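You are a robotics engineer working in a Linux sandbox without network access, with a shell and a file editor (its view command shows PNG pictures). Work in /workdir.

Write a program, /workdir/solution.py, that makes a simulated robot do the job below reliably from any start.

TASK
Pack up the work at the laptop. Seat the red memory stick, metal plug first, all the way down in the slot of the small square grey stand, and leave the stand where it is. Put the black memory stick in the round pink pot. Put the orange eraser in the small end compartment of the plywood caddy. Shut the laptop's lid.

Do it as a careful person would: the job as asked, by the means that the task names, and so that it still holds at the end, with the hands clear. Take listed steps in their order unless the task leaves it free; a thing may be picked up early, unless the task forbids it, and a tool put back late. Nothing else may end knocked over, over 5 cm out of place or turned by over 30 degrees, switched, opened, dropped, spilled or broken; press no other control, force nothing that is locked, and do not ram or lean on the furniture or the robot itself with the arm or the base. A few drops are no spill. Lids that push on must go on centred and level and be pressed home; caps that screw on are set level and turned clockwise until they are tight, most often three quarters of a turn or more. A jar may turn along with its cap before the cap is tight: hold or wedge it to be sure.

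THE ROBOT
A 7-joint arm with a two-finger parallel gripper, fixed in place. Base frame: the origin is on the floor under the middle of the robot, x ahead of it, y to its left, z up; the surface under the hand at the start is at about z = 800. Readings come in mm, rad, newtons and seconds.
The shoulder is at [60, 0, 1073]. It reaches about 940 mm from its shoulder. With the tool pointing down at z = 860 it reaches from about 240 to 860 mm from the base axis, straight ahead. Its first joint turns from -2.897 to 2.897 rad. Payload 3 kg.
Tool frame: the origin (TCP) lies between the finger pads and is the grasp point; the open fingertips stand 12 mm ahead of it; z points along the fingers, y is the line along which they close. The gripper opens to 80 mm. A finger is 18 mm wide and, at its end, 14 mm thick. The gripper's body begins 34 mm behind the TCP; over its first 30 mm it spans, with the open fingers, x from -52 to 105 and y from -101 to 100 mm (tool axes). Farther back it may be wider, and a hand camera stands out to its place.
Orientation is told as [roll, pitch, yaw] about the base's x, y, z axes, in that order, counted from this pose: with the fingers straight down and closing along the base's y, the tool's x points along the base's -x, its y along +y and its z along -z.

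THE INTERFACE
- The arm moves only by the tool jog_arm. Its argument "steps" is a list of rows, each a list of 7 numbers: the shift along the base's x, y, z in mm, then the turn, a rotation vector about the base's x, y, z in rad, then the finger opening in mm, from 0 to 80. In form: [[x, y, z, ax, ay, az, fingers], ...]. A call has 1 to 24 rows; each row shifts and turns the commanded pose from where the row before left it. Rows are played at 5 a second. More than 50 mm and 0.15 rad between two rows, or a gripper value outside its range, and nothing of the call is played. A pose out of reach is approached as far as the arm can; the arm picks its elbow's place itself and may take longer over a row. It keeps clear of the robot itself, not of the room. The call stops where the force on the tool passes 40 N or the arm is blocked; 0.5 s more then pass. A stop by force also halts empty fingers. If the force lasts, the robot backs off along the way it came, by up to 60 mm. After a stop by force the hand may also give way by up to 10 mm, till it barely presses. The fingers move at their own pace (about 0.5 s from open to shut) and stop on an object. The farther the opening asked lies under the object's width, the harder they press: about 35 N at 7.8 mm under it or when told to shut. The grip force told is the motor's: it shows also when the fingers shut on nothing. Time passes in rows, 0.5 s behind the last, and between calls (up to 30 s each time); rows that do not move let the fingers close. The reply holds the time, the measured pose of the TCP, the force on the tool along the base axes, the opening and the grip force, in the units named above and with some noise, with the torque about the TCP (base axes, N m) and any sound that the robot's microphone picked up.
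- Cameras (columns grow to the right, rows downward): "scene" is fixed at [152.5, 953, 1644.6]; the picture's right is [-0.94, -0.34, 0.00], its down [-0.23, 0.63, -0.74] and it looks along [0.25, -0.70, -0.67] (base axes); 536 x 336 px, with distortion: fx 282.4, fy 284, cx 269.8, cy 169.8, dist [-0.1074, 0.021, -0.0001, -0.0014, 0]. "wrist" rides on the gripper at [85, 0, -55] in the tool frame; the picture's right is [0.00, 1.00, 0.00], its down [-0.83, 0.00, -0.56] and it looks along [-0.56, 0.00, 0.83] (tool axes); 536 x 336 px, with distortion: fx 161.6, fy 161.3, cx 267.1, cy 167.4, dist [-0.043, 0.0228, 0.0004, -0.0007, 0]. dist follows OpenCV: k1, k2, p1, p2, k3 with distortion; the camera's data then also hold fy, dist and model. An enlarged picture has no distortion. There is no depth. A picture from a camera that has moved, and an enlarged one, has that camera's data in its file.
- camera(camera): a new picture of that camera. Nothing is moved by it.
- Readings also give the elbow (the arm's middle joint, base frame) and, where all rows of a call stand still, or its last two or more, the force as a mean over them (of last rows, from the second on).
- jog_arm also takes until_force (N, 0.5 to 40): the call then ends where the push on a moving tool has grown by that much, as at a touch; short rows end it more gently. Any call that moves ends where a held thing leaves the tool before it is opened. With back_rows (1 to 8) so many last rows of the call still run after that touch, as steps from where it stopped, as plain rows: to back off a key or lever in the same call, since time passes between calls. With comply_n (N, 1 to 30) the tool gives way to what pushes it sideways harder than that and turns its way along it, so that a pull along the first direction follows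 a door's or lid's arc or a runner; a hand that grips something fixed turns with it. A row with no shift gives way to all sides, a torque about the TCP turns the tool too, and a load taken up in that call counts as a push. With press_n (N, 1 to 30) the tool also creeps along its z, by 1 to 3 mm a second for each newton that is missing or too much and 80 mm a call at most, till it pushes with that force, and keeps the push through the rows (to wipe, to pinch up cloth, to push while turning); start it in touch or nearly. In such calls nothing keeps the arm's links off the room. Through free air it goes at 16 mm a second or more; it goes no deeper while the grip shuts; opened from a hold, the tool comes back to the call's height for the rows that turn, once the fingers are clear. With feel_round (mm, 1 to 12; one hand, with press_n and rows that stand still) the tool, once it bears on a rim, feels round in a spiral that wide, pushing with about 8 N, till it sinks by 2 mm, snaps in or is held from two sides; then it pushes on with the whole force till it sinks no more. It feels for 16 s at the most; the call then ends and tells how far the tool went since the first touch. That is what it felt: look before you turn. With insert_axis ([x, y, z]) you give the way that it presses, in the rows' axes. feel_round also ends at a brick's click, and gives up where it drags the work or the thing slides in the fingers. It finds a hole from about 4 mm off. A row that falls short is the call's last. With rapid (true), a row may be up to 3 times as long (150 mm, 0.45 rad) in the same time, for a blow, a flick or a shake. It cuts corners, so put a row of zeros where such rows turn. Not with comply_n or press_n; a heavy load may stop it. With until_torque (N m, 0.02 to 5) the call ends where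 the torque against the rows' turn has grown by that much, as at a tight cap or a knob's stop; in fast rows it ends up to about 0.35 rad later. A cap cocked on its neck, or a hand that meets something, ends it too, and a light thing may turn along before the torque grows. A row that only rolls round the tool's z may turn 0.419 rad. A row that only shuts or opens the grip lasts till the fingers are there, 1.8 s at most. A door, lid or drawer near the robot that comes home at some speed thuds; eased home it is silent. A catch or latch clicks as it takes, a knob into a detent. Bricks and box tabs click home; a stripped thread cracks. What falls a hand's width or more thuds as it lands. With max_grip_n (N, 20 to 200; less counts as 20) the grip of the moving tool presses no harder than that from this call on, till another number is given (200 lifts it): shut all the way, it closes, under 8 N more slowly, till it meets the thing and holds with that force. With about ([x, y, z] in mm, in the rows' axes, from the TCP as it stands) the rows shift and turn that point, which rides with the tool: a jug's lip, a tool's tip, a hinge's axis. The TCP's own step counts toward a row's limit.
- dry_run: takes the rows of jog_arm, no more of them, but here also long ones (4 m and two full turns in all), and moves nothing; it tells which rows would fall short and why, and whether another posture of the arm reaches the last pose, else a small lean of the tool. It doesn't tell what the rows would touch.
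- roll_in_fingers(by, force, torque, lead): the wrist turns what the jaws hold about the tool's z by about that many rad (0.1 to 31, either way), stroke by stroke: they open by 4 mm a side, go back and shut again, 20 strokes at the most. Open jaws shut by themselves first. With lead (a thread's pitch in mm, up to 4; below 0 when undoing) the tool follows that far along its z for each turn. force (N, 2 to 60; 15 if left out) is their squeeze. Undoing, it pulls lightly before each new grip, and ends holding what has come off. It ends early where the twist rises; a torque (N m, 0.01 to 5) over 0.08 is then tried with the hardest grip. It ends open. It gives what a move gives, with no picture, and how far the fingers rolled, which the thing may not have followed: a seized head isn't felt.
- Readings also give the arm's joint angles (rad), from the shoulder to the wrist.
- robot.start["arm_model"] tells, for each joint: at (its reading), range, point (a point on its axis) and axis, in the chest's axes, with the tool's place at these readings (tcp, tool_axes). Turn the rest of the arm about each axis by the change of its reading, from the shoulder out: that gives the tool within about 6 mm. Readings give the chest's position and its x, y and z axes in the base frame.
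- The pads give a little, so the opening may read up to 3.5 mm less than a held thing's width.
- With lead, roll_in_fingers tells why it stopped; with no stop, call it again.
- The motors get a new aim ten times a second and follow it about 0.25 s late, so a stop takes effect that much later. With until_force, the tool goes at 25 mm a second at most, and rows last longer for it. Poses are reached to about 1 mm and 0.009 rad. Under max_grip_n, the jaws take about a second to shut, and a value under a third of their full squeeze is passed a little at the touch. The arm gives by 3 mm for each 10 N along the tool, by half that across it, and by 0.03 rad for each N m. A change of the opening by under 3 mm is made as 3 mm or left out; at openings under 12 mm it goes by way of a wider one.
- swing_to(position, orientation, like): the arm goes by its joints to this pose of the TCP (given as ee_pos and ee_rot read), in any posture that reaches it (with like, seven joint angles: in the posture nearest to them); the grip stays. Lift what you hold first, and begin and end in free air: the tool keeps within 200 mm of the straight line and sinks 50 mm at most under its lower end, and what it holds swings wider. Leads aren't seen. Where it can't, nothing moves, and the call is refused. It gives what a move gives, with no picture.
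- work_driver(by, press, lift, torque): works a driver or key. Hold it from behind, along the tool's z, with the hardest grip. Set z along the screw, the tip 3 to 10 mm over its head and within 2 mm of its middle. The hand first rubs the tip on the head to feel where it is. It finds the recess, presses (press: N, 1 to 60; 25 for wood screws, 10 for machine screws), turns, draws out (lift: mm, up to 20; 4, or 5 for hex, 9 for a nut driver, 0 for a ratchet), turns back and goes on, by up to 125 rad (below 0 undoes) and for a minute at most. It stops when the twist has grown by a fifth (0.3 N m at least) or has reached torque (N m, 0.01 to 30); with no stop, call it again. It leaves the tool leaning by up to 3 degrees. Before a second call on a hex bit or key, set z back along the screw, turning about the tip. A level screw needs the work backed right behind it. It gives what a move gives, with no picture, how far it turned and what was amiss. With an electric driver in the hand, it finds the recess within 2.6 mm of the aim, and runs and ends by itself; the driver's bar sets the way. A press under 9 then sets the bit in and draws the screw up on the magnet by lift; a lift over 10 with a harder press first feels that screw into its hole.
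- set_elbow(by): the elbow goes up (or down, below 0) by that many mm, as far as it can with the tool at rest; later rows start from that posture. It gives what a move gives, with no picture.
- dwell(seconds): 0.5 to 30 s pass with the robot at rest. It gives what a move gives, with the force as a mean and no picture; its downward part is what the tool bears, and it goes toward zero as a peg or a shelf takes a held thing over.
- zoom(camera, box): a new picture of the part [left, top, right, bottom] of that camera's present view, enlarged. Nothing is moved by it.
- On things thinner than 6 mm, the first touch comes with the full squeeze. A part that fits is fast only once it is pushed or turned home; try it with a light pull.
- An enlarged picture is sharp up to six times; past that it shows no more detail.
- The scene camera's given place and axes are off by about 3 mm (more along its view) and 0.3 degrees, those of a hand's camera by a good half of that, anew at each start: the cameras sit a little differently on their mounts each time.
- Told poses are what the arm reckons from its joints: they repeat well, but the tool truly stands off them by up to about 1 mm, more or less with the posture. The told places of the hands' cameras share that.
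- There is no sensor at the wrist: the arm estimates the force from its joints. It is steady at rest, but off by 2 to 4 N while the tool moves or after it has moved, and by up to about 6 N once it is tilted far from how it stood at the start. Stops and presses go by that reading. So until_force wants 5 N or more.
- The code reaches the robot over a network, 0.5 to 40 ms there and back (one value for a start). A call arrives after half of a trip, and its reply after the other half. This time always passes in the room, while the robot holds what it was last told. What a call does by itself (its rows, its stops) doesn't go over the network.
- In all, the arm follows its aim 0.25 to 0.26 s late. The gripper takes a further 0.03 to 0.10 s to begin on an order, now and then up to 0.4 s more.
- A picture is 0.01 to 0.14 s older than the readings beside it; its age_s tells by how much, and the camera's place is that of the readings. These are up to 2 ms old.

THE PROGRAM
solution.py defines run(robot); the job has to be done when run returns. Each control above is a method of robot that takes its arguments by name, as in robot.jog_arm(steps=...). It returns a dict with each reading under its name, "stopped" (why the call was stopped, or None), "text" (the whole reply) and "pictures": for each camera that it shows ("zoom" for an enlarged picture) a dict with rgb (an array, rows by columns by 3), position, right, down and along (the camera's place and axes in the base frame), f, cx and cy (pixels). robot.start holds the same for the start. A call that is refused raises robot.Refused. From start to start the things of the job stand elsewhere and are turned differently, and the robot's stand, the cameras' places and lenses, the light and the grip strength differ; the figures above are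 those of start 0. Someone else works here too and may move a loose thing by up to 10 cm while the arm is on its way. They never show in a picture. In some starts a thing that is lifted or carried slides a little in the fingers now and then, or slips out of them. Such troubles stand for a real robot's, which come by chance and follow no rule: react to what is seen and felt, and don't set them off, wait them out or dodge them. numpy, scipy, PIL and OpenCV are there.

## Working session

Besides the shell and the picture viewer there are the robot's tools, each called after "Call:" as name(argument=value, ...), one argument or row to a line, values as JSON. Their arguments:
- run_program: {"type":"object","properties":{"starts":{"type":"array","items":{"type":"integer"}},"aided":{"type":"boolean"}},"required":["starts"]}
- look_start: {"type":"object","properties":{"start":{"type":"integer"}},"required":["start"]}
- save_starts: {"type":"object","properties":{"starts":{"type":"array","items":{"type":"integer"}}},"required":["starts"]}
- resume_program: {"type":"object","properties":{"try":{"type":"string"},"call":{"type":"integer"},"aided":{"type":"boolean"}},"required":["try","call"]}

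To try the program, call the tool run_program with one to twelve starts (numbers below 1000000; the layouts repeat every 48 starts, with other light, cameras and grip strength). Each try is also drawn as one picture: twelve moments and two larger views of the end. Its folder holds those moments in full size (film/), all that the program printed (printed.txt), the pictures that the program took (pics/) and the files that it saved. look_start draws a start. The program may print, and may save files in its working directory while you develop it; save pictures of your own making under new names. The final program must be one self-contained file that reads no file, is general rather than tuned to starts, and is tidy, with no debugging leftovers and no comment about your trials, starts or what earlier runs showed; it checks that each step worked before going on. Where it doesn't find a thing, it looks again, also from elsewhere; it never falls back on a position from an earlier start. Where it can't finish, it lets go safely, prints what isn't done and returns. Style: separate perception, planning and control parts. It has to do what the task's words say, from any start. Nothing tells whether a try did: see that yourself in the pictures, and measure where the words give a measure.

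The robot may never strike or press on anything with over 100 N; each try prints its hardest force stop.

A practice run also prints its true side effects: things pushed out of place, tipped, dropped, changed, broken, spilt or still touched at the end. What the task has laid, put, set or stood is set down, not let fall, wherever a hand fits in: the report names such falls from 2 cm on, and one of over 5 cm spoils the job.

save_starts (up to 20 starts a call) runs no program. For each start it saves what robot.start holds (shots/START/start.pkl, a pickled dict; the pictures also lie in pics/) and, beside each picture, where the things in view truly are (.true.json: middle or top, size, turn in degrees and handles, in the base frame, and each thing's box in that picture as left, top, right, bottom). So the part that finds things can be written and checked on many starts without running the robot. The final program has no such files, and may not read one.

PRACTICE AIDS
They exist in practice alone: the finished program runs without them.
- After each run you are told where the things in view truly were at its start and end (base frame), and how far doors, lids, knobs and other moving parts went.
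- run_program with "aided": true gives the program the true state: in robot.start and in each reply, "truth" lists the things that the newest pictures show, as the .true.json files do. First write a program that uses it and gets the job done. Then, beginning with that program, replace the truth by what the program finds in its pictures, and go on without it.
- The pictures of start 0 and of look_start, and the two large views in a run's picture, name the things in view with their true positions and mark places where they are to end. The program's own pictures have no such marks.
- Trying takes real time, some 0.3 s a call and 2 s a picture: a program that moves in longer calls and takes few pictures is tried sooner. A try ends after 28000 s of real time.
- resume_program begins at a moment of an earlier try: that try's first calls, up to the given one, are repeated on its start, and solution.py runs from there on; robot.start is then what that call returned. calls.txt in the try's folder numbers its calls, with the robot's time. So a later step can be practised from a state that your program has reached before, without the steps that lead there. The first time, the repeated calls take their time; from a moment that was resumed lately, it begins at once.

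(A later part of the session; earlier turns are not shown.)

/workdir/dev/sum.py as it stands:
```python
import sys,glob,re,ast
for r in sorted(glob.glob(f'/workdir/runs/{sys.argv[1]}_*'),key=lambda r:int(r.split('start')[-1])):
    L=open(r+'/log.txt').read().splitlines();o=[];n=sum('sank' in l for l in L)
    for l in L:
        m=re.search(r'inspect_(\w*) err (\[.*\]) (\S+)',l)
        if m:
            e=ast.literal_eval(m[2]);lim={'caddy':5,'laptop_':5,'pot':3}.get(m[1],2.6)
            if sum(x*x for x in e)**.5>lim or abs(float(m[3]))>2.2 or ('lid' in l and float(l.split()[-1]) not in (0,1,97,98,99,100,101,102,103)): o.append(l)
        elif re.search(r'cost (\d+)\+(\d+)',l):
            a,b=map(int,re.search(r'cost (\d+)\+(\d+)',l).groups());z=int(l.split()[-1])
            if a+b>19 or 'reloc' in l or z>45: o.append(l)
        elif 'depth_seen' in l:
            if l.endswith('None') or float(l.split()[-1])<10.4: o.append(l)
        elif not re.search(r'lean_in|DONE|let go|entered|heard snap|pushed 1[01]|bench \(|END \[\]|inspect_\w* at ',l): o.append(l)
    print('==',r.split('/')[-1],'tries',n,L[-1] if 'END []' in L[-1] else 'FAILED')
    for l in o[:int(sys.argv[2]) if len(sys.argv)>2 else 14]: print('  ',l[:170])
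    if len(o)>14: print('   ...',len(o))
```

Call:
run_program(
  starts=[27,28,29,30,31,32,33,34,35,36,37,38],
  aided=true,
)

```text
start 27: the program ran to its end; ended at 227 s after 154 calls; force stops 0; side effects: none; picture: runs/031_start27/film.png
truly, at the start (base frame, mm): red memory stick middle [346.0, 410.0, 804.0], turned -90.0 degrees; memory stick stand middle [279.0, 225.0, 808.0], turned -122.0 degrees; memory stick middle [326.0, 530.0, 804.0], turned -90.0 degrees; printed pot middle [268.0, 660.0, 822.0], turned 93.0 degrees; eraser middle [673.0, 287.0, 806.0], turned -178.0 degrees; plywood caddy middle [811.0, 257.0, 833.0], turned -83.0 degrees; laptop lid middle [581.0, 14.0, 919.0], turned to 100.0 degrees (shut 0.0, open 125.0)
truly, at the end (base frame, mm): red memory stick middle [282.0, 225.0, 830.0], turned 58.0 degrees; memory stick stand middle [282.0, 225.0, 808.0], turned -122.0 degrees; printed pot middle [265.0, 662.0, 822.0], turned 92.0 degrees; eraser middle [807.0, 142.0, 810.0], turned 98.0 degrees; plywood caddy middle [811.0, 257.0, 833.0], turned -82.0 degrees; laptop lid middle [454.0, 14.0, 813.0], turned to -0.0 degrees (shut 0.0, open 125.0); laptop middle [454.0, 14.0, 805.0], turned -90.0 degrees; small pliers middle [760.0, 209.0, 860.0], turned -82.0 degrees; pliers handle middle [757.0, 231.0, 876.0], turned to 0.0 degrees (shut 0.0, open 28.0)
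truly, parts that move: laptop lid turns from 0 (shut) to 125 (open) degrees: 100 at the start, -0 to 100 on the way, -0 at the end; pliers handle turns from 0 (shut) to 28 (open) degrees: 0 at the start, 0 to 0 on the way, 0 at the end
done

start 28: the program ran to its end; ended at 331 s after 234 calls; force stops 0; side effects: none; picture: runs/031_start28/film.png
truly, at the start (base frame, mm): red memory stick middle [308.0, 181.0, 804.0], turned -45.0 degrees; memory stick stand middle [443.0, 82.0, 808.0], turned 51.0 degrees; memory stick middle [209.0, 252.0, 804.0], turned -45.0 degrees; printed pot middle [110.0, 478.0, 822.0], turned 57.0 degrees; eraser middle [581.0, 236.0, 806.0], turned 37.0 degrees; plywood caddy middle [688.0, 547.0, 833.0], turned -45.0 degrees; laptop lid middle [755.0, 67.0, 919.0], turned to 100.0 degrees (shut 0.0, open 125.0)
truly, at the end (base frame, mm): red memory stick middle [444.0, 82.0, 830.0], turned -128.0 degrees; memory stick stand middle [444.0, 82.0, 808.0], turned 51.0 degrees; memory stick middle [100.0, 473.0, 828.0], turned 120.0 degrees; printed pot middle [104.0, 480.0, 822.0], turned 59.0 degrees; eraser middle [771.0, 480.0, 810.0], turned 62.0 degrees; plywood caddy middle [688.0, 547.0, 833.0], turned -45.0 degrees; laptop lid middle [665.0, -23.0, 813.0], turned to -0.0 degrees (shut 0.0, open 125.0); laptop middle [665.0, -23.0, 805.0], turned -45.0 degrees
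truly, parts that move: laptop lid turns from 0 (shut) to 125 (open) degrees: 100 at the start, -0 to 100 on the way, -0 at the end; pliers handle turns from 0 (shut) to 28 (open) degrees: 0 at the start, 0 to 0 on the way, 0 at the end; spray cleaner trigger turns from 0 (shut) to 20 (open) degrees: -0 at the start, -0 to -0 on the way, -0 at the end
['the red stick is not seated in its stand: the red stick is not under the fingers', "the eraser is not in the caddy's end compartment: the hand can't get at the eraser"]

start 29: the program ran to its end; ended at 289 s after 184 calls; force stops 0; side effects: none; picture: runs/031_start29/film.png
truly, at the start (base frame, mm): red memory stick middle [237.0, 323.0, 804.0], turned -45.0 degrees; memory stick stand middle [336.0, 353.0, 808.0], turned 54.0 degrees; memory stick middle [138.0, 393.0, 804.0], turned -45.0 degrees; printed pot middle [32.0, 432.0, 822.0], turned 171.0 degrees; eraser middle [557.0, 443.0, 806.0], turned 44.0 degrees; plywood caddy middle [615.0, 627.0, 833.0], turned -30.0 degrees; laptop lid middle [684.0, 209.0, 919.0], turned to 100.0 degrees (shut 0.0, open 125.0)
truly, at the end (base frame, mm): red memory stick middle [338.0, 354.0, 830.0], turned -125.0 degrees; memory stick stand middle [337.0, 353.0, 808.0], turned 55.0 degrees; printed pot middle [32.0, 430.0, 822.0], turned 172.0 degrees; eraser middle [709.0, 560.0, 810.0], turned 108.0 degrees; plywood caddy middle [615.0, 627.0, 833.0], turned -30.0 degrees; laptop lid middle [594.0, 119.0, 813.0], turned to -0.0 degrees (shut 0.0, open 125.0); laptop middle [594.0, 119.0, 805.0], turned -45.0 degrees
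truly, parts that move: laptop lid turns from 0 (shut) to 125 (open) degrees: 100 at the start, -0 to 100 on the way, -0 at the end; pliers handle turns from 0 (shut) to 28 (open) degrees: 0 at the start, 0 to 0 on the way, 0 at the end
done

start 30: the program ran to its end; ended at 291 s after 182 calls; force stops 0; side effects: none; picture: runs/031_start30/film.png
truly, at the start (base frame, mm): red memory stick middle [396.0, -40.0, 804.0], turned -90.0 degrees; memory stick stand middle [318.0, -17.0, 808.0], turned 157.0 degrees; memory stick middle [376.0, 80.0, 804.0], turned -90.0 degrees; printed pot middle [488.0, 41.0, 822.0], turned -34.0 degrees; eraser middle [812.0, -218.0, 806.0], turned -104.0 degrees; plywood caddy middle [923.0, -50.0, 833.0], turned -90.0 degrees; laptop lid middle [631.0, -437.0, 919.0], turned to 100.0 degrees (shut 0.0, open 125.0)
truly, at the end (base frame, mm): red memory stick middle [318.0, -14.0, 830.0], turned -23.0 degrees; memory stick stand middle [318.0, -14.0, 808.0], turned 157.0 degrees; memory stick middle [489.0, 52.0, 827.0], turned 177.0 degrees; printed pot middle [489.0, 45.0, 822.0], turned -34.0 degrees; eraser middle [930.0, -164.0, 810.0], turned -156.0 degrees; plywood caddy middle [923.0, -50.0, 833.0], turned -90.0 degrees; laptop lid middle [504.0, -437.0, 813.0], turned to -0.0 degrees (shut 0.0, open 125.0); laptop middle [504.0, -437.0, 805.0], turned -90.0 degrees
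truly, parts that move: laptop lid turns from 0 (shut) to 125 (open) degrees: 100 at the start, -0 to 100 on the way, -0 at the end; pliers handle turns from 0 (shut) to 28 (open) degrees: 0 at the start, 0 to 0 on the way, 0 at the end
done

start 31: the program ran to its end; ended at 273 s after 178 calls; force stops 0; side effects: none; picture: runs/031_start31/film.png
truly, at the start (base frame, mm): red memory stick middle [396.0, -90.0, 804.0], turned -90.0 degrees; memory stick stand middle [323.0, -236.0, 808.0], turned 106.0 degrees; memory stick middle [376.0, 30.0, 804.0], turned -90.0 degrees; printed pot middle [401.0, -29.0, 822.0], turned 5.0 degrees; eraser middle [478.0, -263.0, 806.0], turned 159.0 degrees; plywood caddy middle [847.0, -209.0, 833.0], turned -93.0 degrees; laptop lid middle [631.0, -487.0, 919.0], turned to 100.0 degrees (shut 0.0, open 125.0)
truly, at the end (base frame, mm): red memory stick middle [327.0, -233.0, 830.0], turned 106.0 degrees; memory stick stand middle [327.0, -233.0, 808.0], turned 106.0 degrees; memory stick middle [396.0, -39.0, 828.0], turned -35.0 degrees; printed pot middle [400.0, -32.0, 822.0], turned 5.0 degrees; eraser middle [824.0, -322.0, 823.0], turned -108.0 degrees; plywood caddy middle [847.0, -209.0, 833.0], turned -93.0 degrees; laptop lid middle [504.0, -487.0, 813.0], turned to -0.0 degrees (shut 0.0, open 125.0); laptop middle [504.0, -487.0, 805.0], turned -90.0 degrees
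truly, parts that move: laptop lid turns from 0 (shut) to 125 (open) degrees: 100 at the start, -0 to 100 on the way, -0 at the end; pliers handle turns from 0 (shut) to 28 (open) degrees: 0 at the start, 0 to 0 on the way, 0 at the end
done

start 32: the program ran to its end; ended at 229 s after 154 calls; force stops 0; side effects: eraser was let fall 3 cm into its place; picture: runs/031_start32/film.png
truly, at the start (base frame, mm): red memory stick middle [308.0, 252.0, 804.0], turned -45.0 degrees; memory stick stand middle [378.0, 194.0, 808.0], turned 61.0 degrees; memory stick middle [209.0, 322.0, 804.0], turned -45.0 degrees; printed pot middle [198.0, 523.0, 822.0], turned 3.0 degrees; eraser middle [548.0, 268.0, 806.0], turned -112.0 degrees; plywood caddy middle [688.0, 618.0, 833.0], turned -45.0 degrees; laptop lid middle [755.0, 138.0, 919.0], turned to 100.0 degrees (shut 0.0, open 125.0); laptop middle [665.0, 48.0, 805.0], turned -45.0 degrees
truly, at the end (base frame, mm): red memory stick middle [382.0, 195.0, 830.0], turned 61.0 degrees; memory stick stand middle [381.0, 195.0, 808.0], turned 61.0 degrees; printed pot middle [200.0, 522.0, 822.0], turned 4.0 degrees; eraser middle [760.0, 529.0, 810.0], turned -93.0 degrees; plywood caddy middle [688.0, 618.0, 833.0], turned -45.0 degrees; laptop lid middle [665.0, 48.0, 813.0], turned to -0.0 degrees (shut 0.0, open 125.0); laptop middle [665.0, 48.0, 805.0], turned -45.0 degrees
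truly, parts that move: laptop lid turns from 0 (shut) to 125 (open) degrees: 100 at the start, -0 to 100 on the way, -0 at the end; pliers handle turns from 0 (shut) to 28 (open) degrees: 0 at the start, 0 to 0 on the way, 0 at the end; spray cleaner trigger turns from 0 (shut) to 20 (open) degrees: -0 at the start, -0 to -0 on the way, -0 at the end
done

start 33: the program ran to its end; ended at 243 s after 158 calls; force stops 0; side effects: none; picture: runs/031_start33/film.png
truly, at the start (base frame, mm): red memory stick middle [238.0, 322.0, 804.0], turned -45.0 degrees; memory stick stand middle [252.0, 199.0, 808.0], turned -174.0 degrees; memory stick middle [139.0, 393.0, 804.0], turned -45.0 degrees; printed pot middle [271.0, 400.0, 822.0], turned 27.0 degrees; eraser middle [526.0, 423.0, 806.0], turned -37.0 degrees; plywood caddy middle [617.0, 639.0, 833.0], turned 151.0 degrees; laptop lid middle [684.0, 209.0, 919.0], turned to 100.0 degrees (shut 0.0, open 125.0); clean print sheet middle [384.0, 532.0, 801.0], turned -45.0 degrees; sponge middle [233.0, 629.0, 816.0]
truly, at the end (base frame, mm): red memory stick middle [251.0, 202.0, 830.0], turned 7.0 degrees; memory stick stand middle [251.0, 202.0, 808.0], turned -174.0 degrees; memory stick middle [261.0, 404.0, 829.0], turned -93.0 degrees; printed pot middle [269.0, 399.0, 822.0], turned 28.0 degrees; eraser middle [510.0, 681.0, 810.0], turned -29.0 degrees; plywood caddy middle [617.0, 639.0, 833.0], turned 151.0 degrees; laptop lid middle [595.0, 119.0, 813.0], turned to -0.0 degrees (shut 0.0, open 125.0); laptop middle [595.0, 119.0, 805.0], turned -45.0 degrees
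truly, parts that move: laptop lid turns from 0 (shut) to 125 (open) degrees: 100 at the start, -0 to 100 on the way, -0 at the end; pliers handle turns from 0 (shut) to 28 (open) degrees: 0 at the start, 0 to 0 on the way, 0 at the end
done

start 34: the program ran to its end; ended at 978 s after 535 calls; force stops 0; side effects: none; picture: runs/031_start34/film.png
truly, at the start (base frame, mm): red memory stick middle [379.0, 181.0, 804.0], turned -45.0 degrees; memory stick stand middle [692.0, 243.0, 808.0], turned -5.0 degrees; memory stick middle [280.0, 252.0, 804.0], turned -45.0 degrees; printed pot middle [228.0, 414.0, 822.0], turned -52.0 degrees; eraser middle [564.0, 118.0, 806.0], turned 37.0 degrees; plywood caddy middle [733.0, 510.0, 833.0], turned 149.0 degrees; laptop lid middle [826.0, 67.0, 919.0], turned to 100.0 degrees (shut 0.0, open 125.0)
truly, at the end (base frame, mm): red memory stick middle [695.0, 244.0, 830.0], turned -6.0 degrees; memory stick stand middle [695.0, 244.0, 808.0], turned -6.0 degrees; memory stick middle [228.0, 410.0, 822.0], turned 14.0 degrees; printed pot middle [228.0, 412.0, 822.0], turned -53.0 degrees; eraser middle [608.0, 558.0, 835.0], turned -104.0 degrees; plywood caddy middle [733.0, 510.0, 833.0], turned 149.0 degrees; laptop lid middle [736.0, -22.0, 813.0], turned to -0.0 degrees (shut 0.0, open 125.0); laptop middle [736.0, -22.0, 805.0], turned -45.0 degrees
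truly, parts that move: laptop lid turns from 0 (shut) to 125 (open) degrees: 100 at the start, -0 to 100 on the way, -0 at the end; pliers handle turns from 0 (shut) to 28 (open) degrees: 0 at the start, 0 to 0 on the way, 0 at the end; spray cleaner trigger turns from 0 (shut) to 20 (open) degrees: -0 at the start, -0 to -0 on the way, -0 at the end; adhesive spray head slides from 0 (shut) to 6 (open) mm: -0 at the start, -0 to -0 on the way, -0 at the end; bench scale tare button slides from 0 (shut) to 2 (open) mm: -0 at the start, -0 to -0 on the way, -0 at the end
['the red stick is not seated in its stand: the red stick is not under the fingers']

start 35: the program ran to its end; ended at 366 s after 244 calls; force stops 0; side effects: none; picture: runs/031_start35/film.png
truly, at the start (base frame, mm): red memory stick middle [344.0, 217.0, 804.0], turned -45.0 degrees; memory stick stand middle [522.0, 229.0, 808.0], turned -26.0 degrees; memory stick middle [245.0, 287.0, 804.0], turned -45.0 degrees; printed pot middle [334.0, 357.0, 822.0], turned 80.0 degrees; eraser middle [627.0, 254.0, 806.0], turned -128.0 degrees; plywood caddy middle [685.0, 561.0, 833.0], turned -64.0 degrees; laptop lid middle [790.0, 103.0, 919.0], turned to 100.0 degrees (shut 0.0, open 125.0); clean print sheet middle [490.0, 427.0, 801.0], turned -45.0 degrees
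truly, at the end (base frame, mm): red memory stick middle [524.0, 229.0, 830.0], turned 154.0 degrees; memory stick stand middle [524.0, 230.0, 808.0], turned -26.0 degrees; printed pot middle [334.0, 355.0, 822.0], turned 81.0 degrees; eraser middle [710.0, 447.0, 810.0], turned -61.0 degrees; plywood caddy middle [685.0, 561.0, 833.0], turned -64.0 degrees; laptop lid middle [701.0, 13.0, 813.0], turned to -0.0 degrees (shut 0.0, open 125.0); laptop middle [701.0, 13.0, 805.0], turned -45.0 degrees
truly, parts that move: laptop lid turns from 0 (shut) to 125 (open) degrees: 100 at the start, -0 to 100 on the way, -0 at the end; pliers handle turns from 0 (shut) to 28 (open) degrees: 0 at the start, 0 to 0 on the way, 0 at the end
done

start 36: the program ran to its end; ended at 347 s after 216 calls; force stops 0; side effects: none; picture: runs/031_start36/film.png
truly, at the start (base frame, mm): red memory stick middle [308.0, 252.0, 804.0], turned -45.0 degrees; memory stick stand middle [373.0, 103.0, 808.0], turned -24.0 degrees; memory stick middle [209.0, 322.0, 804.0], turned -45.0 degrees; printed pot middle [76.0, 572.0, 822.0], turned -104.0 degrees; eraser middle [372.0, 304.0, 806.0], turned 104.0 degrees; plywood caddy middle [714.0, 506.0, 833.0], turned 140.0 degrees; laptop lid middle [755.0, 138.0, 919.0], turned to 100.0 degrees (shut 0.0, open 125.0)
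truly, at the end (base frame, mm): red memory stick middle [375.0, 103.0, 830.0], turned 155.0 degrees; memory stick stand middle [374.0, 103.0, 808.0], turned -25.0 degrees; printed pot middle [76.0, 572.0, 822.0], turned -104.0 degrees; eraser middle [615.0, 566.0, 810.0], turned 137.0 degrees; plywood caddy middle [714.0, 506.0, 833.0], turned 140.0 degrees; laptop lid middle [665.0, 48.0, 813.0], turned to -0.0 degrees (shut 0.0, open 125.0); laptop middle [665.0, 48.0, 805.0], turned -45.0 degrees
truly, parts that move: laptop lid turns from 0 (shut) to 125 (open) degrees: 100 at the start, -0 to 100 on the way, -0 at the end; pliers handle turns from 0 (shut) to 28 (open) degrees: 0 at the start, 0 to 0 on the way, 0 at the end; spray cleaner trigger turns from 0 (shut) to 20 (open) degrees: -0 at the start, -0 to -0 on the way, -0 at the end
done

start 37: the program ran to its end; ended at 255 s after 168 calls; force stops 0; side effects: eraser was let fall 2 cm into its place; picture: runs/031_start37/film.png
truly, at the start (base frame, mm): red memory stick middle [237.0, 323.0, 804.0], turned -45.0 degrees; memory stick stand middle [368.0, 171.0, 808.0], turned 148.0 degrees; memory stick middle [138.0, 393.0, 804.0], turned -45.0 degrees; printed pot middle [44.0, 460.0, 822.0], turned 109.0 degrees; eraser middle [315.0, 316.0, 806.0], turned 7.0 degrees; plywood caddy middle [618.0, 614.0, 833.0], turned -55.0 degrees; laptop lid middle [684.0, 209.0, 919.0], turned to 100.0 degrees (shut 0.0, open 125.0)
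truly, at the end (base frame, mm): red memory stick middle [368.0, 171.0, 830.0], turned -32.0 degrees; memory stick stand middle [368.0, 171.0, 808.0], turned 148.0 degrees; printed pot middle [44.0, 459.0, 822.0], turned 110.0 degrees; eraser middle [670.0, 511.0, 810.0], turned 125.0 degrees; plywood caddy middle [618.0, 614.0, 833.0], turned -55.0 degrees; laptop lid middle [594.0, 119.0, 813.0], turned to -0.0 degrees (shut 0.0, open 125.0); laptop middle [594.0, 119.0, 805.0], turned -45.0 degrees
truly, parts that move: laptop lid turns from 0 (shut) to 125 (open) degrees: 100 at the start, -0 to 100 on the way, -0 at the end; pliers handle turns from 0 (shut) to 28 (open) degrees: 0 at the start, 0 to 0 on the way, 0 at the end
done

start 38: the program ran to its end; ended at 279 s after 186 calls; force stops 0; side effects: none; picture: runs/031_start38/film.png
truly, at the start (base frame, mm): red memory stick middle [96.0, 464.0, 804.0], turned -45.0 degrees; memory stick stand middle [175.0, 274.0, 808.0], turned 52.0 degrees; memory stick middle [-3.0, 535.0, 804.0], turned -45.0 degrees; printed pot middle [7.0, 427.0, 822.0], turned -177.0 degrees; eraser middle [452.0, 598.0, 806.0], turned 39.0 degrees; plywood caddy middle [445.0, 832.0, 833.0], turned -44.0 degrees; laptop lid middle [543.0, 350.0, 919.0], turned to 100.0 degrees (shut 0.0, open 125.0); laptop middle [453.0, 260.0, 805.0], turned -45.0 degrees
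truly, at the end (base frame, mm): red memory stick middle [174.0, 276.0, 830.0], turned 52.0 degrees; memory stick stand middle [174.0, 275.0, 808.0], turned 52.0 degrees; memory stick middle [-2.0, 419.0, 829.0], turned -48.0 degrees; printed pot middle [5.0, 426.0, 822.0], turned -178.0 degrees; eraser middle [524.0, 750.0, 810.0], turned -84.0 degrees; plywood caddy middle [445.0, 832.0, 833.0], turned -44.0 degrees; laptop lid middle [453.0, 260.0, 813.0], turned to -0.0 degrees (shut 0.0, open 125.0); laptop middle [453.0, 260.0, 805.0], turned -45.0 degrees
truly, parts that move: laptop lid turns from 0 (shut) to 125 (open) degrees: 100 at the start, -0 to 100 on the way, -0 at the end; pliers handle turns from 0 (shut) to 28 (open) degrees: 0 at the start, 0 to 0 on the way, 0 at the end
done
```

```bash
cd /workdir && python3 dev/sum.py 031 25
```

```text
== 031_start27 tries 1 [227|154] END [] cpu 28.4
   [162|118] v034_confirms_eraser DOUBT
   [162|118] put_eraser NOWAY the eraser has been moved 
   [176|127] v037_confirms_eraser DOUBT
== 031_start28 tries 1 FAILED
   [120|89] v026_depth_seen_ 8.6
   [122|92] v027_depth_seen_ 8.6
   [132|96] seat_red_stick NOWAY the red stick is not under the fingers 
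   [133|98] v028_inspect_red err [-0.4, 1.5, -5.0] -0.7
   [145|106] seat_red_stick NOWAY the red stick is not under the fingers 
   [147|108] v031_inspect_red err [-0.6, 1.7, -5.0] -0.0
   [159|116] seat_red_stick NOWAY the red stick is not under the fingers 
   [160|118] v034_inspect_red err [-0.5, 1.6, -5.0] -0.2
   [172|126] seat_red_stick NOWAY the red stick is not under the fingers 
   [174|128] v037_inspect_red err [-0.2, 1.7, -5.0] 0.5
   [186|136] seat_red_stick NOWAY the red stick is not under the fingers 
   [190|140] plan_black_into_pot cost 3+9 gaps 30 47 mid z 47
   [221|157] MOVED printed pot [110.0, 478.0, 822.0] [104.0, 480.0, 822.0]
   [255|178] STOP swing_to the held thing left the tool; the commanded pose is now the measured one [-0.5, 0.5, -0.3] [0.37, 0.78, 0.02, 1.02, 0.44, 1.09, -1.35] [0.44, 0.94
   [255|178] put_eraser NOWAY the eraser slipped out of the fingers 
   [256|179] STOP swing_to the held thing left the tool; the commanded pose is now the measured one [-0.4, 0.5, -0.3] [0.44, 0.94, 0.07, 1.06, 0.58, 1.0, -1.66] [0.44, 0.94,
   [261|184] v049_inspect_caddy err [-5.3, 0.2, 0.0] -0.9
   [265|187] v050_inspect_eraser NONE
   [267|190] v052_inspect_eraser err [-0.4, 2.0, -4.0] 1.5
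   [267|190] plan_eraser_into_caddy NOWAY the hand has no room
   [267|190] plan_relocation NOWAY the hand can't get at the eraser
   [267|190] put_eraser NOWAY the hand can't get at the eraser 
   [270|194] v054_inspect_eraser NONE
   [272|197] v056_inspect_eraser err [-1.9, 5.5, -4.0] 1.3
   [272|197] plan_eraser_into_caddy NOWAY the hand has no room
   ... 42
== 031_start29 tries 1 [289|184] END [] cpu 36.47
   [135|97] plan_black_into_pot NOWAY the hand has no room
   [135|97] plan_relocation cost 2+1 gaps 30 35 mid z 4
   [191|134] plan_eraser_into_caddy cost 7+14 gaps 4 5 mid z 39
   [191|134] plan_relocation cost 0+2 gaps 14 27 mid z 6
   [285|181] heard thud
== 031_start30 tries 1 [291|182] END [] cpu 31.18
   [194|130] plan_eraser_into_caddy NOWAY the arm can't reach it
   [194|130] plan_relocation cost 1+2 gaps 9 47 mid z 6
== 031_start31 tries 3 [273|178] END [] cpu 28.69
== 031_start32 tries 1 [229|154] END [] cpu 24.71
== 031_start33 tries 1 [243|158] END [] cpu 29.21
== 031_start34 tries 1 FAILED
   [34|29] v013_inspect_caddy NONE
   [36|32] v014_inspect_caddy NONE
   [50|36] v015_inspect_caddy NONE
   [124|85] STOP swing_to the held thing left the tool; the commanded pose is now the measured one [0.2, -0.6, 1.0] [0.56, 0.14, -0.21, 2.33, -0.01, 0.73, 0.22] [0.67, 0.22,
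   [124|85] heard thud
   [124|85] seat_red_stick NOWAY the red stick slipped out of the fingers 
   [125|87] v027_inspect_red NONE
   [127|90] v029_inspect_red err [-2.6, 0.8, 0.0] -89.8
   [127|90] plan_red_upright NOWAY the hand has no room
   [127|90] plan_relocation cost 3+1 gaps 17 37 mid z 8
   [150|105] v031_inspect_red err [-2.1, -2.7, 0.0] -90.3
   [195|134] STOP jog_arm stopped in row 3: the held thing left the tool; the commanded pose is now the measured one [1.5, 0.3, 0.9] [0.37, 0.18, 0.02, 2.56, -0.01, 0.4, 0.0
   [195|134] seat_red_stick NOWAY the red stick slipped out of the fingers 
   [197|136] v036_inspect_red NONE
   [199|139] v038_inspect_red err [3.3, -1.1, 0.0] 89.9
   [243|168] STOP swing_to the held thing left the tool; the commanded pose is now the measured one [-1.1, 1.8, -0.3] [0.09, -0.07, 0.16, 2.72, 0.02, 0.49, -0.17] [0.33, 0.1
   [243|168] heard thud
   [243|168] seat_red_stick NOWAY the red stick slipped out of the fingers 
   [244|170] v043_inspect_red NONE
   [262|183] STOP jog_arm stopped in row 3: the held thing left the tool; the commanded pose is now the measured one [0.0, -1.3, -1.6] [1.35, 1.05, -0.94, 1.65, 0.51, 1.06, 
   [262|183] seat_red_stick NOWAY the red stick slipped out of the fingers 
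   [264|185] v047_inspect_red err [-2.3, 3.1, -2.0] -179.9
   [276|193] STOP swing_to the held thing left the tool; the commanded pose is now the measured one [-0.4, -2.7, 0.1] [1.14, 0.64, -0.57, 1.89, -0.13, 0.75, 1.78] [1.01, 0.5
   [276|193] seat_red_stick NOWAY the red stick slipped out of the fingers 
   [282|197] v049_inspect_red err [1.1, 3.9, 0.0] 179.9
   ... 62
== 031_start35 tries 2 [366|244] END [] cpu 40.6
   [74|54] STOP swing_to the held thing left the tool; the commanded pose is now the measured one [0.2, -0.2, -2.9] [-0.26, -0.02, 0.92, 2.7, 1.84, 0.4, -1.34] [-0.28, 0.01,
   [74|54] seat_red_stick NOWAY the red stick slipped out of the fingers 
   [80|58] v021_inspect_red NONE
   [81|61] v023_inspect_red err [-4.2, -0.5, -1.0] 179.9
   [81|61] plan_red_upright NOWAY the hand has no room
   [81|61] plan_relocation cost 0+1 gaps 14 15 mid z 4
   [110|79] v025_inspect_red err [2.5, 3.5, 0.0] 180.0
   [129|90] STOP swing_to the held thing left the tool; the commanded pose is now the measured one [0.4, 0.5, 2.0] [0.51, 0.52, 0.15, 1.92, -0.15, 1.49, -1.63] [0.53, 0.6, 0
   [129|90] seat_red_stick NOWAY the red stick slipped out of the fingers 
   [131|92] v027_inspect_red NONE
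   [133|95] v029_inspect_red err [3.4, -0.7, 0.0] -179.9
   [151|106] STOP swing_to the held thing left the tool; the commanded pose is now the measured one [1.4, 0.6, -1.5] [0.32, 0.22, -0.05, 2.39, 0.5, 1.24, -1.2] [0.29, 0.26, 
   [151|106] seat_red_stick NOWAY the red stick slipped out of the fingers 
   [153|108] v031_inspect_red NONE
   [155|111] v033_inspect_red err [2.6, 3.5, 0.0] 179.8
   [231|163] pushed 8.1 None
   [291|203] STOP swing_to the held thing left the tool; the commanded pose is now the measured one [0.2, -0.3, 0.5] [0.48, 0.8, 0.02, 1.37, -0.19, 1.38, -0.34] [0.47, 0.84,
   [291|203] put_eraser NOWAY the eraser slipped out of the fingers 
   [297|208] v051_inspect_eraser NONE
   ... 19
== 031_start36 tries 1 [347|215] END [] cpu 47.55
   [69|50] REFUSED swing_to [-0.48, -0.09, 1.48, 2.73, 2.54, -0.01, -2.32] [-0.46, 0.01, 1.23, 2.66, 2.16, 0.29, -1.62] [378.17, 281.94, 881.01] the robot refused to move (i
   [157|104] STOP swing_to the held thing left the tool; the commanded pose is now the measured one [-1.1, -0.3, -0.4] [1.26, 0.02, -0.04, 2.56, 0.25, 0.83, 0.4] [1.26, 0.07
   [157|104] put_black_stick NOWAY the black stick slipped out of the fingers 
   [162|108] v031_inspect_black err [-1.1, -2.0, 0.0] -91.8
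   [212|137] STOP jog_arm stopped in row 3: the held thing left the tool; the commanded pose is now the measured one [0.5, 0.8, 0.5] [0.85, 0.45, 0.15, 2.18, -0.63, 1.16, -0
   [212|137] put_eraser NOWAY the eraser slipped out of the fingers 
   [234|150] STOP swing_to the held thing left the tool; the commanded pose is now the measured one [1.2, -0.9, 0.6] [1.02, 0.43, 0.03, 2.07, -0.52, 1.27, -0.44] [0.9, 0.51,
   [234|150] put_eraser NOWAY the eraser slipped out of the fingers 
   [260|165] STOP jog_arm stopped in row 3: the held thing left the tool; the commanded pose is now the measured one [0.5, -0.5, 1.2] [0.62, 0.55, 0.16, 2.08, 1.28, 0.61, 0.
   [260|165] put_eraser NOWAY the eraser slipped out of the fingers 
   [278|177] STOP jog_arm stopped in row 3: the held thing left the tool; the commanded pose is now the measured one [0.0, -1.3, 0.3] [0.63, 0.56, 0.11, 2.05, 1.18, 0.71, 0.
   [278|177] put_eraser NOWAY the eraser slipped out of the fingers 
== 031_start37 tries 1 [255|168] END [] cpu 27.3
   [131|95] plan_black_into_pot NOWAY the hand has no room
   [131|95] plan_relocation cost 2+1 gaps 16 16 mid z 4
== 031_start38 tries 1 [279|186] END [] cpu 32.57
   [58|45] plan_red_upright NOWAY the hand has no room
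   [58|45] plan_relocation cost 0+1 gaps 17 45 mid z 4
   [205|142] MOVED eraser [452.0, 598.0, 806.0] [393.0, 567.0, 806.0]
   [206|144] v036_confirms_eraser DOUBT
   [206|144] put_eraser NOWAY the eraser has been moved 
   [216|151] v038_inspect_eraser NONE
   [252|175] v044_inspect_laptop_ err [5.5, 2.0, 0.0] -0.2 lid 99.0
```

```bash
cd /workdir && cut -c1-200 runs/031_start28/log.txt
```

```text
[0|3] bench (np.float64(44.6), 958)
[18|22] bench (np.float64(45.0), 942)
[29|25] v012_inspect_laptop_ err [-2.3, 0.4, 0.0] 0.1 lid 99.0
[33|28] v013_inspect_caddy err [-0.4, -1.8, 0.0] 0.0
[37|31] v014_inspect_pot err [0.2, 0.1, 0.0] 0.0
[41|34] v015_inspect_stand err [-1.5, -0.6, -0.0] -0.0
[43|36] v016_inspect_eraser err [-0.7, 0.0, 0.0] -0.2
[47|39] v017_inspect_black err [0.3, -0.5, 0.0] 0.2
[48|41] v018_inspect_red err [-0.4, 0.1, 0.0] 0.2
[52|43] v019_inspect_red err [-0.4, 0.0, 0.0] 0.0
[52|43] plan_red_upright cost 4+4 gaps 21 7 mid z 25
[78|58] let go red stick [0.33, -0.23, 0.83]
[84|63] v021_inspect_red err [-1.9, 1.5, 0.0] -0.1
[87|65] v022_inspect_stand err [-1.7, 1.8, -0.0] -0.1
[87|65] plan_red_into_stand cost 0+0 gaps 55 55 mid z 29
[103|77] v025_lean_in_ [0.34, -9.71] -0.42 z 857.0 lag [0.53, 0.16]
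[112|84] lean_in [1, -1, 0] sank 7.3
[112|84] entered 7.3 lag [-0.2, -0.08]
[115|85] pushed 11.4 None
[115|85] let go red stick [0.69, 0.54, 0.6]
[120|89] v026_depth_seen_ 8.6
[122|92] v027_depth_seen_ 8.6
[129|94] heard snap
[132|96] seat_red_stick NOWAY the red stick is not under the fingers 
[133|98] v028_inspect_red err [-0.4, 1.5, -5.0] -0.7
[135|100] v029_inspect_stand err [-0.8, 1.9, -0.0] 0.1
[136|102] v030_depth_seen_ 10.9
[145|106] seat_red_stick NOWAY the red stick is not under the fingers 
[147|108] v031_inspect_red err [-0.6, 1.7, -5.0] -0.0
[148|110] v032_inspect_stand err [-0.9, 1.9, -0.0] 0.0
[149|112] v033_depth_seen_ 10.9
[159|116] seat_red_stick NOWAY the red stick is not under the fingers 
[160|118] v034_inspect_red err [-0.5, 1.6, -5.0] -0.2
[161|120] v035_inspect_stand err [-0.8, 2.1, -0.0] 0.1
[163|122] v036_depth_seen_ 10.9
[172|126] seat_red_stick NOWAY the red stick is not under the fingers 
[174|128] v037_inspect_red err [-0.2, 1.7, -5.0] 0.5
[175|130] v038_inspect_stand err [-0.7, 1.9, -0.0] 0.1
[176|132] v039_depth_seen_ 10.9
[186|136] seat_red_stick NOWAY the red stick is not under the fingers 
[188|138] v040_inspect_pot err [-1.4, 0.5, 0.0] 0.0
[190|140] v041_inspect_black err [-0.8, 1.5, 0.0] 0.0
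[190|140] plan_black_into_pot cost 3+9 gaps 30 47 mid z 47
[220|156] let go black stick [0.19, 0.26, -0.39]
[221|157] MOVED printed pot [110.0, 478.0, 822.0] [104.0, 480.0, 822.0]
[228|162] put_black_stick DONE
[232|165] v045_inspect_caddy err [-0.9, -1.0, 0.0] 0.1
[235|167] v046_inspect_eraser err [-0.4, -0.0, 0.0] -0.7
[235|167] plan_eraser_into_caddy cost 0+10 gaps 16 8 mid z 38
[255|178] STOP swing_to the held thing left the tool; the commanded pose is now the measured one [-0.5, 0.5, -0.3] [0.37, 0.78, 0.02, 1.02, 0.44, 1.09, -1.35] [0.44, 0.94, 0.07, 1.06, 0.58, 1.0, -1.66
[255|178] put_eraser NOWAY the eraser slipped out of the fingers 
[256|179] STOP swing_to the held thing left the tool; the commanded pose is now the measured one [-0.4, 0.5, -0.3] [0.44, 0.94, 0.07, 1.06, 0.58, 1.0, -1.66] [0.44, 0.94, 0.07, 1.06, 0.58, 1.0, -1.66]
[261|184] v049_inspect_caddy err [-5.3, 0.2, 0.0] -0.9
[265|187] v050_inspect_eraser NONE
[267|190] v052_inspect_eraser err [-0.4, 2.0, -4.0] 1.5
[267|190] plan_eraser_into_caddy NOWAY the hand has no room
[267|190] plan_relocation NOWAY the hand can't get at the eraser
[267|190] put_eraser NOWAY the hand can't get at the eraser 
[268|192] v053_inspect_caddy err [-1.6, 1.1, 0.0] 0.1
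[270|194] v054_inspect_eraser NONE
[272|197] v056_inspect_eraser err [-1.9, 5.5, -4.0] 1.3
[272|197] plan_eraser_into_caddy NOWAY the hand has no room
[272|197] plan_relocation NOWAY the hand can't get at the eraser
[272|197] put_eraser NOWAY the hand can't get at the eraser 
[273|199] v057_inspect_caddy err [-2.2, 1.5, 0.0] 0.2
[275|201] v058_inspect_eraser NONE
[277|204] v060_inspect_eraser err [-2.3, 5.4, -4.0] 0.8
[277|204] plan_eraser_into_caddy NOWAY the hand has no room
[277|204] plan_relocation NOWAY the hand can't get at the eraser
[277|204] put_eraser NOWAY the hand can't get at the eraser 
[278|206] v061_inspect_caddy err [-2.0, 1.0, 0.0] 0.0
[280|208] v062_inspect_eraser err [-0.0, 3.8, -4.0] 1.9
[280|208] plan_eraser_into_caddy NOWAY the hand has no room
[280|208] plan_relocation NOWAY the hand can't get at the eraser
[280|208] put_eraser NOWAY the hand can't get at the eraser 
[282|210] v063_inspect_caddy err [-2.0, 1.2, 0.0] 0.1
[284|212] v064_inspect_eraser err [6.0, -2.9, 1.0] -7.2
[284|212] plan_eraser_into_caddy NOWAY the hand has no room
[284|212] plan_relocation NOWAY the hand can't get at the eraser
[284|212] put_eraser NOWAY the hand can't get at the eraser 
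[286|214] v065_inspect_laptop_ err [2.2, 6.3, 0.0] -0.0 lid 0.0
[304|223] v066_inspect_laptop_ err [-1.7, 0.3, 0.0] -0.0 lid 99.0
[306|225] v067_inspect_laptop_ err [-1.8, 0.4, 0.0] 0.0 lid 100.0
[331|234] v068_inspect_laptop_ err [-0.9, 1.7, 0.0] -0.1 lid 0.0
[331|234] shut_lid DONE
[331|234] END ['the red stick is not seated in its stand: the red stick is not under the fingers', "the eraser is not in the caddy's end compartment: the hand can't get at the eraser"] cpu 38.23
```

```bash
cd /workdir && cut -c1-170 runs/031_start34/log.txt
```

```text
[0|3] bench (np.float64(44.8), 1004)
[19|23] bench (np.float64(45.0), 998)
[30|26] v012_inspect_laptop_ err [2.6, -0.3, 0.0] -0.0 lid 99.0
[34|29] v013_inspect_caddy NONE
[36|32] v014_inspect_caddy NONE
[50|36] v015_inspect_caddy NONE
[57|41] v017_inspect_pot err [-0.0, 0.2, 0.0] 0.0
[60|43] v018_inspect_stand err [0.4, -0.6, -0.0] -0.2
[62|45] v019_inspect_eraser err [0.5, -0.6, 0.0] 0.1
[66|48] v020_inspect_black err [0.8, 0.1, 0.0] 0.1
[68|50] v021_inspect_red err [1.3, 0.4, 0.0] 0.3
[71|52] v022_inspect_red err [0.9, 0.2, 0.0] 0.4
[71|52] plan_red_upright cost 2+2 gaps 12 13 mid z 25
[97|67] let go red stick [-0.1, 0.46, -1.17]
[104|72] v024_inspect_red err [0.4, 0.0, 0.0] -0.4
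[110|76] v025_inspect_stand err [0.3, -0.4, -0.0] -0.1
[110|76] plan_red_into_stand cost 0+1 gaps 55 18 mid z 29
[124|85] STOP swing_to the held thing left the tool; the commanded pose is now the measured one [0.2, -0.6, 1.0] [0.56, 0.14, -0.21, 2.33, -0.01, 0.73, 0.22] [0.67, 0.22,
[124|85] heard thud
[124|85] seat_red_stick NOWAY the red stick slipped out of the fingers 
[125|87] v027_inspect_red NONE
[127|90] v029_inspect_red err [-2.6, 0.8, 0.0] -89.8
[127|90] plan_red_upright NOWAY the hand has no room
[127|90] plan_relocation cost 3+1 gaps 17 37 mid z 8
[143|100] let go red stick [1.06, 0.69, 0.3]
[150|105] v031_inspect_red err [-2.1, -2.7, 0.0] -90.3
[150|105] plan_red_upright cost 0+4 gaps 11 5 mid z 25
[172|118] let go red stick [0.08, 0.45, -1.0]
[180|124] v033_inspect_red err [0.8, -0.3, 0.0] 0.7
[183|126] v034_inspect_stand err [0.4, -0.6, -0.0] -0.1
[183|126] plan_red_into_stand cost 0+1 gaps 55 18 mid z 29
[195|134] STOP jog_arm stopped in row 3: the held thing left the tool; the commanded pose is now the measured one [1.5, 0.3, 0.9] [0.37, 0.18, 0.02, 2.56, -0.01, 0.4, 0.0
[195|134] seat_red_stick NOWAY the red stick slipped out of the fingers 
[197|136] v036_inspect_red NONE
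[199|139] v038_inspect_red err [3.3, -1.1, 0.0] 89.9
[199|139] plan_red_upright cost 0+4 gaps 10 5 mid z 25
[220|152] let go red stick [0.18, 0.25, -0.3]
[229|158] v040_inspect_red err [0.0, -0.3, 0.0] -0.2
[231|160] v041_inspect_stand err [0.1, -0.9, -0.0] -0.1
[231|160] plan_red_into_stand cost 0+1 gaps 55 15 mid z 29
[243|168] STOP swing_to the held thing left the tool; the commanded pose is now the measured one [-1.1, 1.8, -0.3] [0.09, -0.07, 0.16, 2.72, 0.02, 0.49, -0.17] [0.33, 0.1
[243|168] heard thud
[243|168] seat_red_stick NOWAY the red stick slipped out of the fingers 
[244|170] v043_inspect_red NONE
[246|173] v045_inspect_red err [-0.6, -1.5, -1.0] 0.5
[246|173] plan_red_upright cost 2+4 gaps 21 7 mid z 25
[262|183] STOP jog_arm stopped in row 3: the held thing left the tool; the commanded pose is now the measured one [0.0, -1.3, -1.6] [1.35, 1.05, -0.94, 1.65, 0.51, 1.06, 
[262|183] seat_red_stick NOWAY the red stick slipped out of the fingers 
[264|185] v047_inspect_red err [-2.3, 3.1, -2.0] -179.9
[264|185] plan_red_upright cost 1+4 gaps 21 7 mid z 25
[276|193] STOP swing_to the held thing left the tool; the commanded pose is now the measured one [-0.4, -2.7, 0.1] [1.14, 0.64, -0.57, 1.89, -0.13, 0.75, 1.78] [1.01, 0.5
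[276|193] seat_red_stick NOWAY the red stick slipped out of the fingers 
[282|197] v049_inspect_red err [1.1, 3.9, 0.0] 179.9
[282|197] plan_red_upright cost 2+2 gaps 12 13 mid z 25
[299|208] STOP swing_to the held thing left the tool; the commanded pose is now the measured one [-0.9, -2.5, -2.8] [0.09, 0.68, 0.6, 1.58, -0.72, 1.69, -2.6] [0.14, 0.57
[299|208] heard thud
[299|208] seat_red_stick NOWAY the red stick slipped out of the fingers 
[303|211] v051_inspect_red NONE
[305|214] v053_inspect_red err [2.2, -3.5, -7.0] 178.8
[305|214] plan_red_upright NOWAY the hand has no room
[305|214] plan_relocation cost 2+1 gaps 13 45 mid z 4
[320|223] let go red stick [0.35, 0.51, -0.11]
[326|228] v055_inspect_red err [1.9, -4.1, 0.0] 179.4
[326|228] plan_red_upright cost 0+3 gaps 21 7 mid z 25
[347|240] let go red stick [0.36, 0.4, 0.23]
[354|245] v057_inspect_red err [-0.0, 0.3, 0.0] 0.6
[359|249] v058_inspect_stand err [0.3, -0.1, -0.0] -0.1
[359|249] plan_red_into_stand cost 0+1 gaps 55 18 mid z 29
[379|262] v061_lean_in_ [-0.08, -9.37] 0.38 z 856.7 lag [0.16, 0.43]
[390|269] lean_in [-1, -1, 0] sank 3.8
[390|269] entered 3.8 lag [0.52, 0.23]
[396|272] pushed 7.0 None
[396|272] let go red stick [2.6, 1.65, 4.7]
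[402|276] v062_depth_seen_ 6.3
[404|279] v063_depth_seen_ 6.2
[412|282] heard snap
[414|283] seat_red_stick NOWAY the red stick is not under the fingers 
[422|289] v064_inspect_red err [-0.1, 0.0, -5.0] -0.8
[424|291] v065_inspect_stand err [0.5, -0.1, -0.0] 0.3
[427|294] v066_depth_seen_ 11.4
[437|298] seat_red_stick NOWAY the red stick is not under the fingers 
[439|301] v067_inspect_red err [-0.1, -0.2, -5.0] 0.8
[441|303] v068_inspect_stand err [0.4, 0.0, -0.0] 0.3
[443|306] v069_depth_seen_ 11.7
[452|310] seat_red_stick NOWAY the red stick is not under the fingers 
[455|313] v070_inspect_red err [0.3, 0.2, -5.0] -1.0
[456|315] v071_inspect_stand err [-0.2, 0.2, -0.0] 0.3
[459|318] v072_depth_seen_ 11.2
[469|322] seat_red_stick NOWAY the red stick is not under the fingers 
[473|324] v073_inspect_pot err [-0.3, 0.1, 0.0] 0.0
[474|326] v074_inspect_black err [0.8, 0.5, 0.0] -0.1
[474|326] plan_black_into_pot cost 2+5 gaps 46 14 mid z 41
[492|337] let go black stick [0.31, 0.55, -0.05]
[499|342] put_black_stick DONE
[505|347] v078_inspect_caddy NONE
[507|349] v079_inspect_caddy NONE
[518|353] v080_inspect_caddy NONE
[548|379] v090_inspect_caddy err [0.0, 2.4, 0.0] 0.2
[554|383] v091_inspect_eraser err [0.6, 0.4, 0.0] 0.2
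[554|383] plan_eraser_into_caddy cost 1+22 gaps 16 6 mid z 56
[554|383] plan_relocation cost 0+1 gaps 30 47 mid z 6
[588|394] let go eraser [0.7, 0.18, 0.0]
[597|401] v093_inspect_caddy err [1.5, 3.2, 0.0] -0.3
[602|405] v094_inspect_eraser err [-0.2, -0.2, 0.0] 0.4
[602|405] plan_eraser_into_caddy cost 0+22 gaps 16 5 mid z 56
[627|410] STOP jog_arm stopped in row 3: the held thing left the tool; the commanded pose is now the measured one [-0.9, -2.0, -1.1] [0.66, 0.37, 0.02, 2.34, -0.94, 0.94,
[627|410] put_eraser NOWAY the eraser slipped out of the fingers 
[633|415] v096_inspect_caddy err [1.7, 3.5, 0.0] -0.5
[638|419] v097_inspect_eraser NONE
[640|422] v099_inspect_eraser err [0.4, -0.2, 0.0] -0.4
[640|422] plan_eraser_into_caddy cost 0+22 gaps 16 6 mid z 57
[668|429] put_eraser NOWAY there is no clear way for the arm 
[685|432] let go eraser [0.03, 0.07, 0.06]
[696|439] v101_inspect_caddy err [1.2, 2.2, 0.0] 0.1
[702|443] v102_inspect_eraser err [0.9, 0.8, 0.0] -0.3
[702|443] plan_eraser_into_caddy cost 0+22 gaps 16 5 mid z 55
[724|448] put_eraser NOWAY there is no clear way for the arm 
[748|451] let go eraser [0.53, 1.17, -0.24]
[758|458] v104_inspect_caddy err [1.0, 2.7, 0.0] 0.0
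[763|462] v105_inspect_eraser err [0.3, 1.1, 0.0] -0.3
[763|462] plan_eraser_into_caddy cost 2+26 gaps 36 3 mid z 54
[786|467] put_eraser NOWAY there is no clear way for the arm 
[811|470] let go eraser [0.22, -0.32, -0.28]
[820|476] v107_inspect_caddy err [1.2, 3.0, 0.0] 0.0
[826|480] v108_inspect_eraser err [0.6, 0.5, 0.0] -0.2
[826|480] plan_eraser_into_caddy cost 2+23 gaps 36 6 mid z 55
[848|485] put_eraser NOWAY there is no clear way for the arm 
[873|488] let go eraser [0.62, 0.28, -0.28]
[881|494] v110_inspect_caddy err [1.0, 2.6, 0.0] 0.0
[886|498] v111_inspect_eraser err [0.3, 0.1, 0.0] -0.2
[886|498] plan_eraser_into_caddy cost 2+23 gaps 36 6 mid z 56
[929|510] let go eraser [-0.8, 0.09, 0.11]
[945|520] put_eraser DONE
[951|525] v115_inspect_laptop_ err [2.4, -0.3, 0.0] 0.2 lid 99.0
[978|535] v116_inspect_laptop_ err [2.7, 1.3, 0.0] 0.1 lid 0.0
[978|535] shut_lid DONE
[978|535] END ['the red stick is not seated in its stand: the red stick is not under the fingers'] cpu 261.29
```

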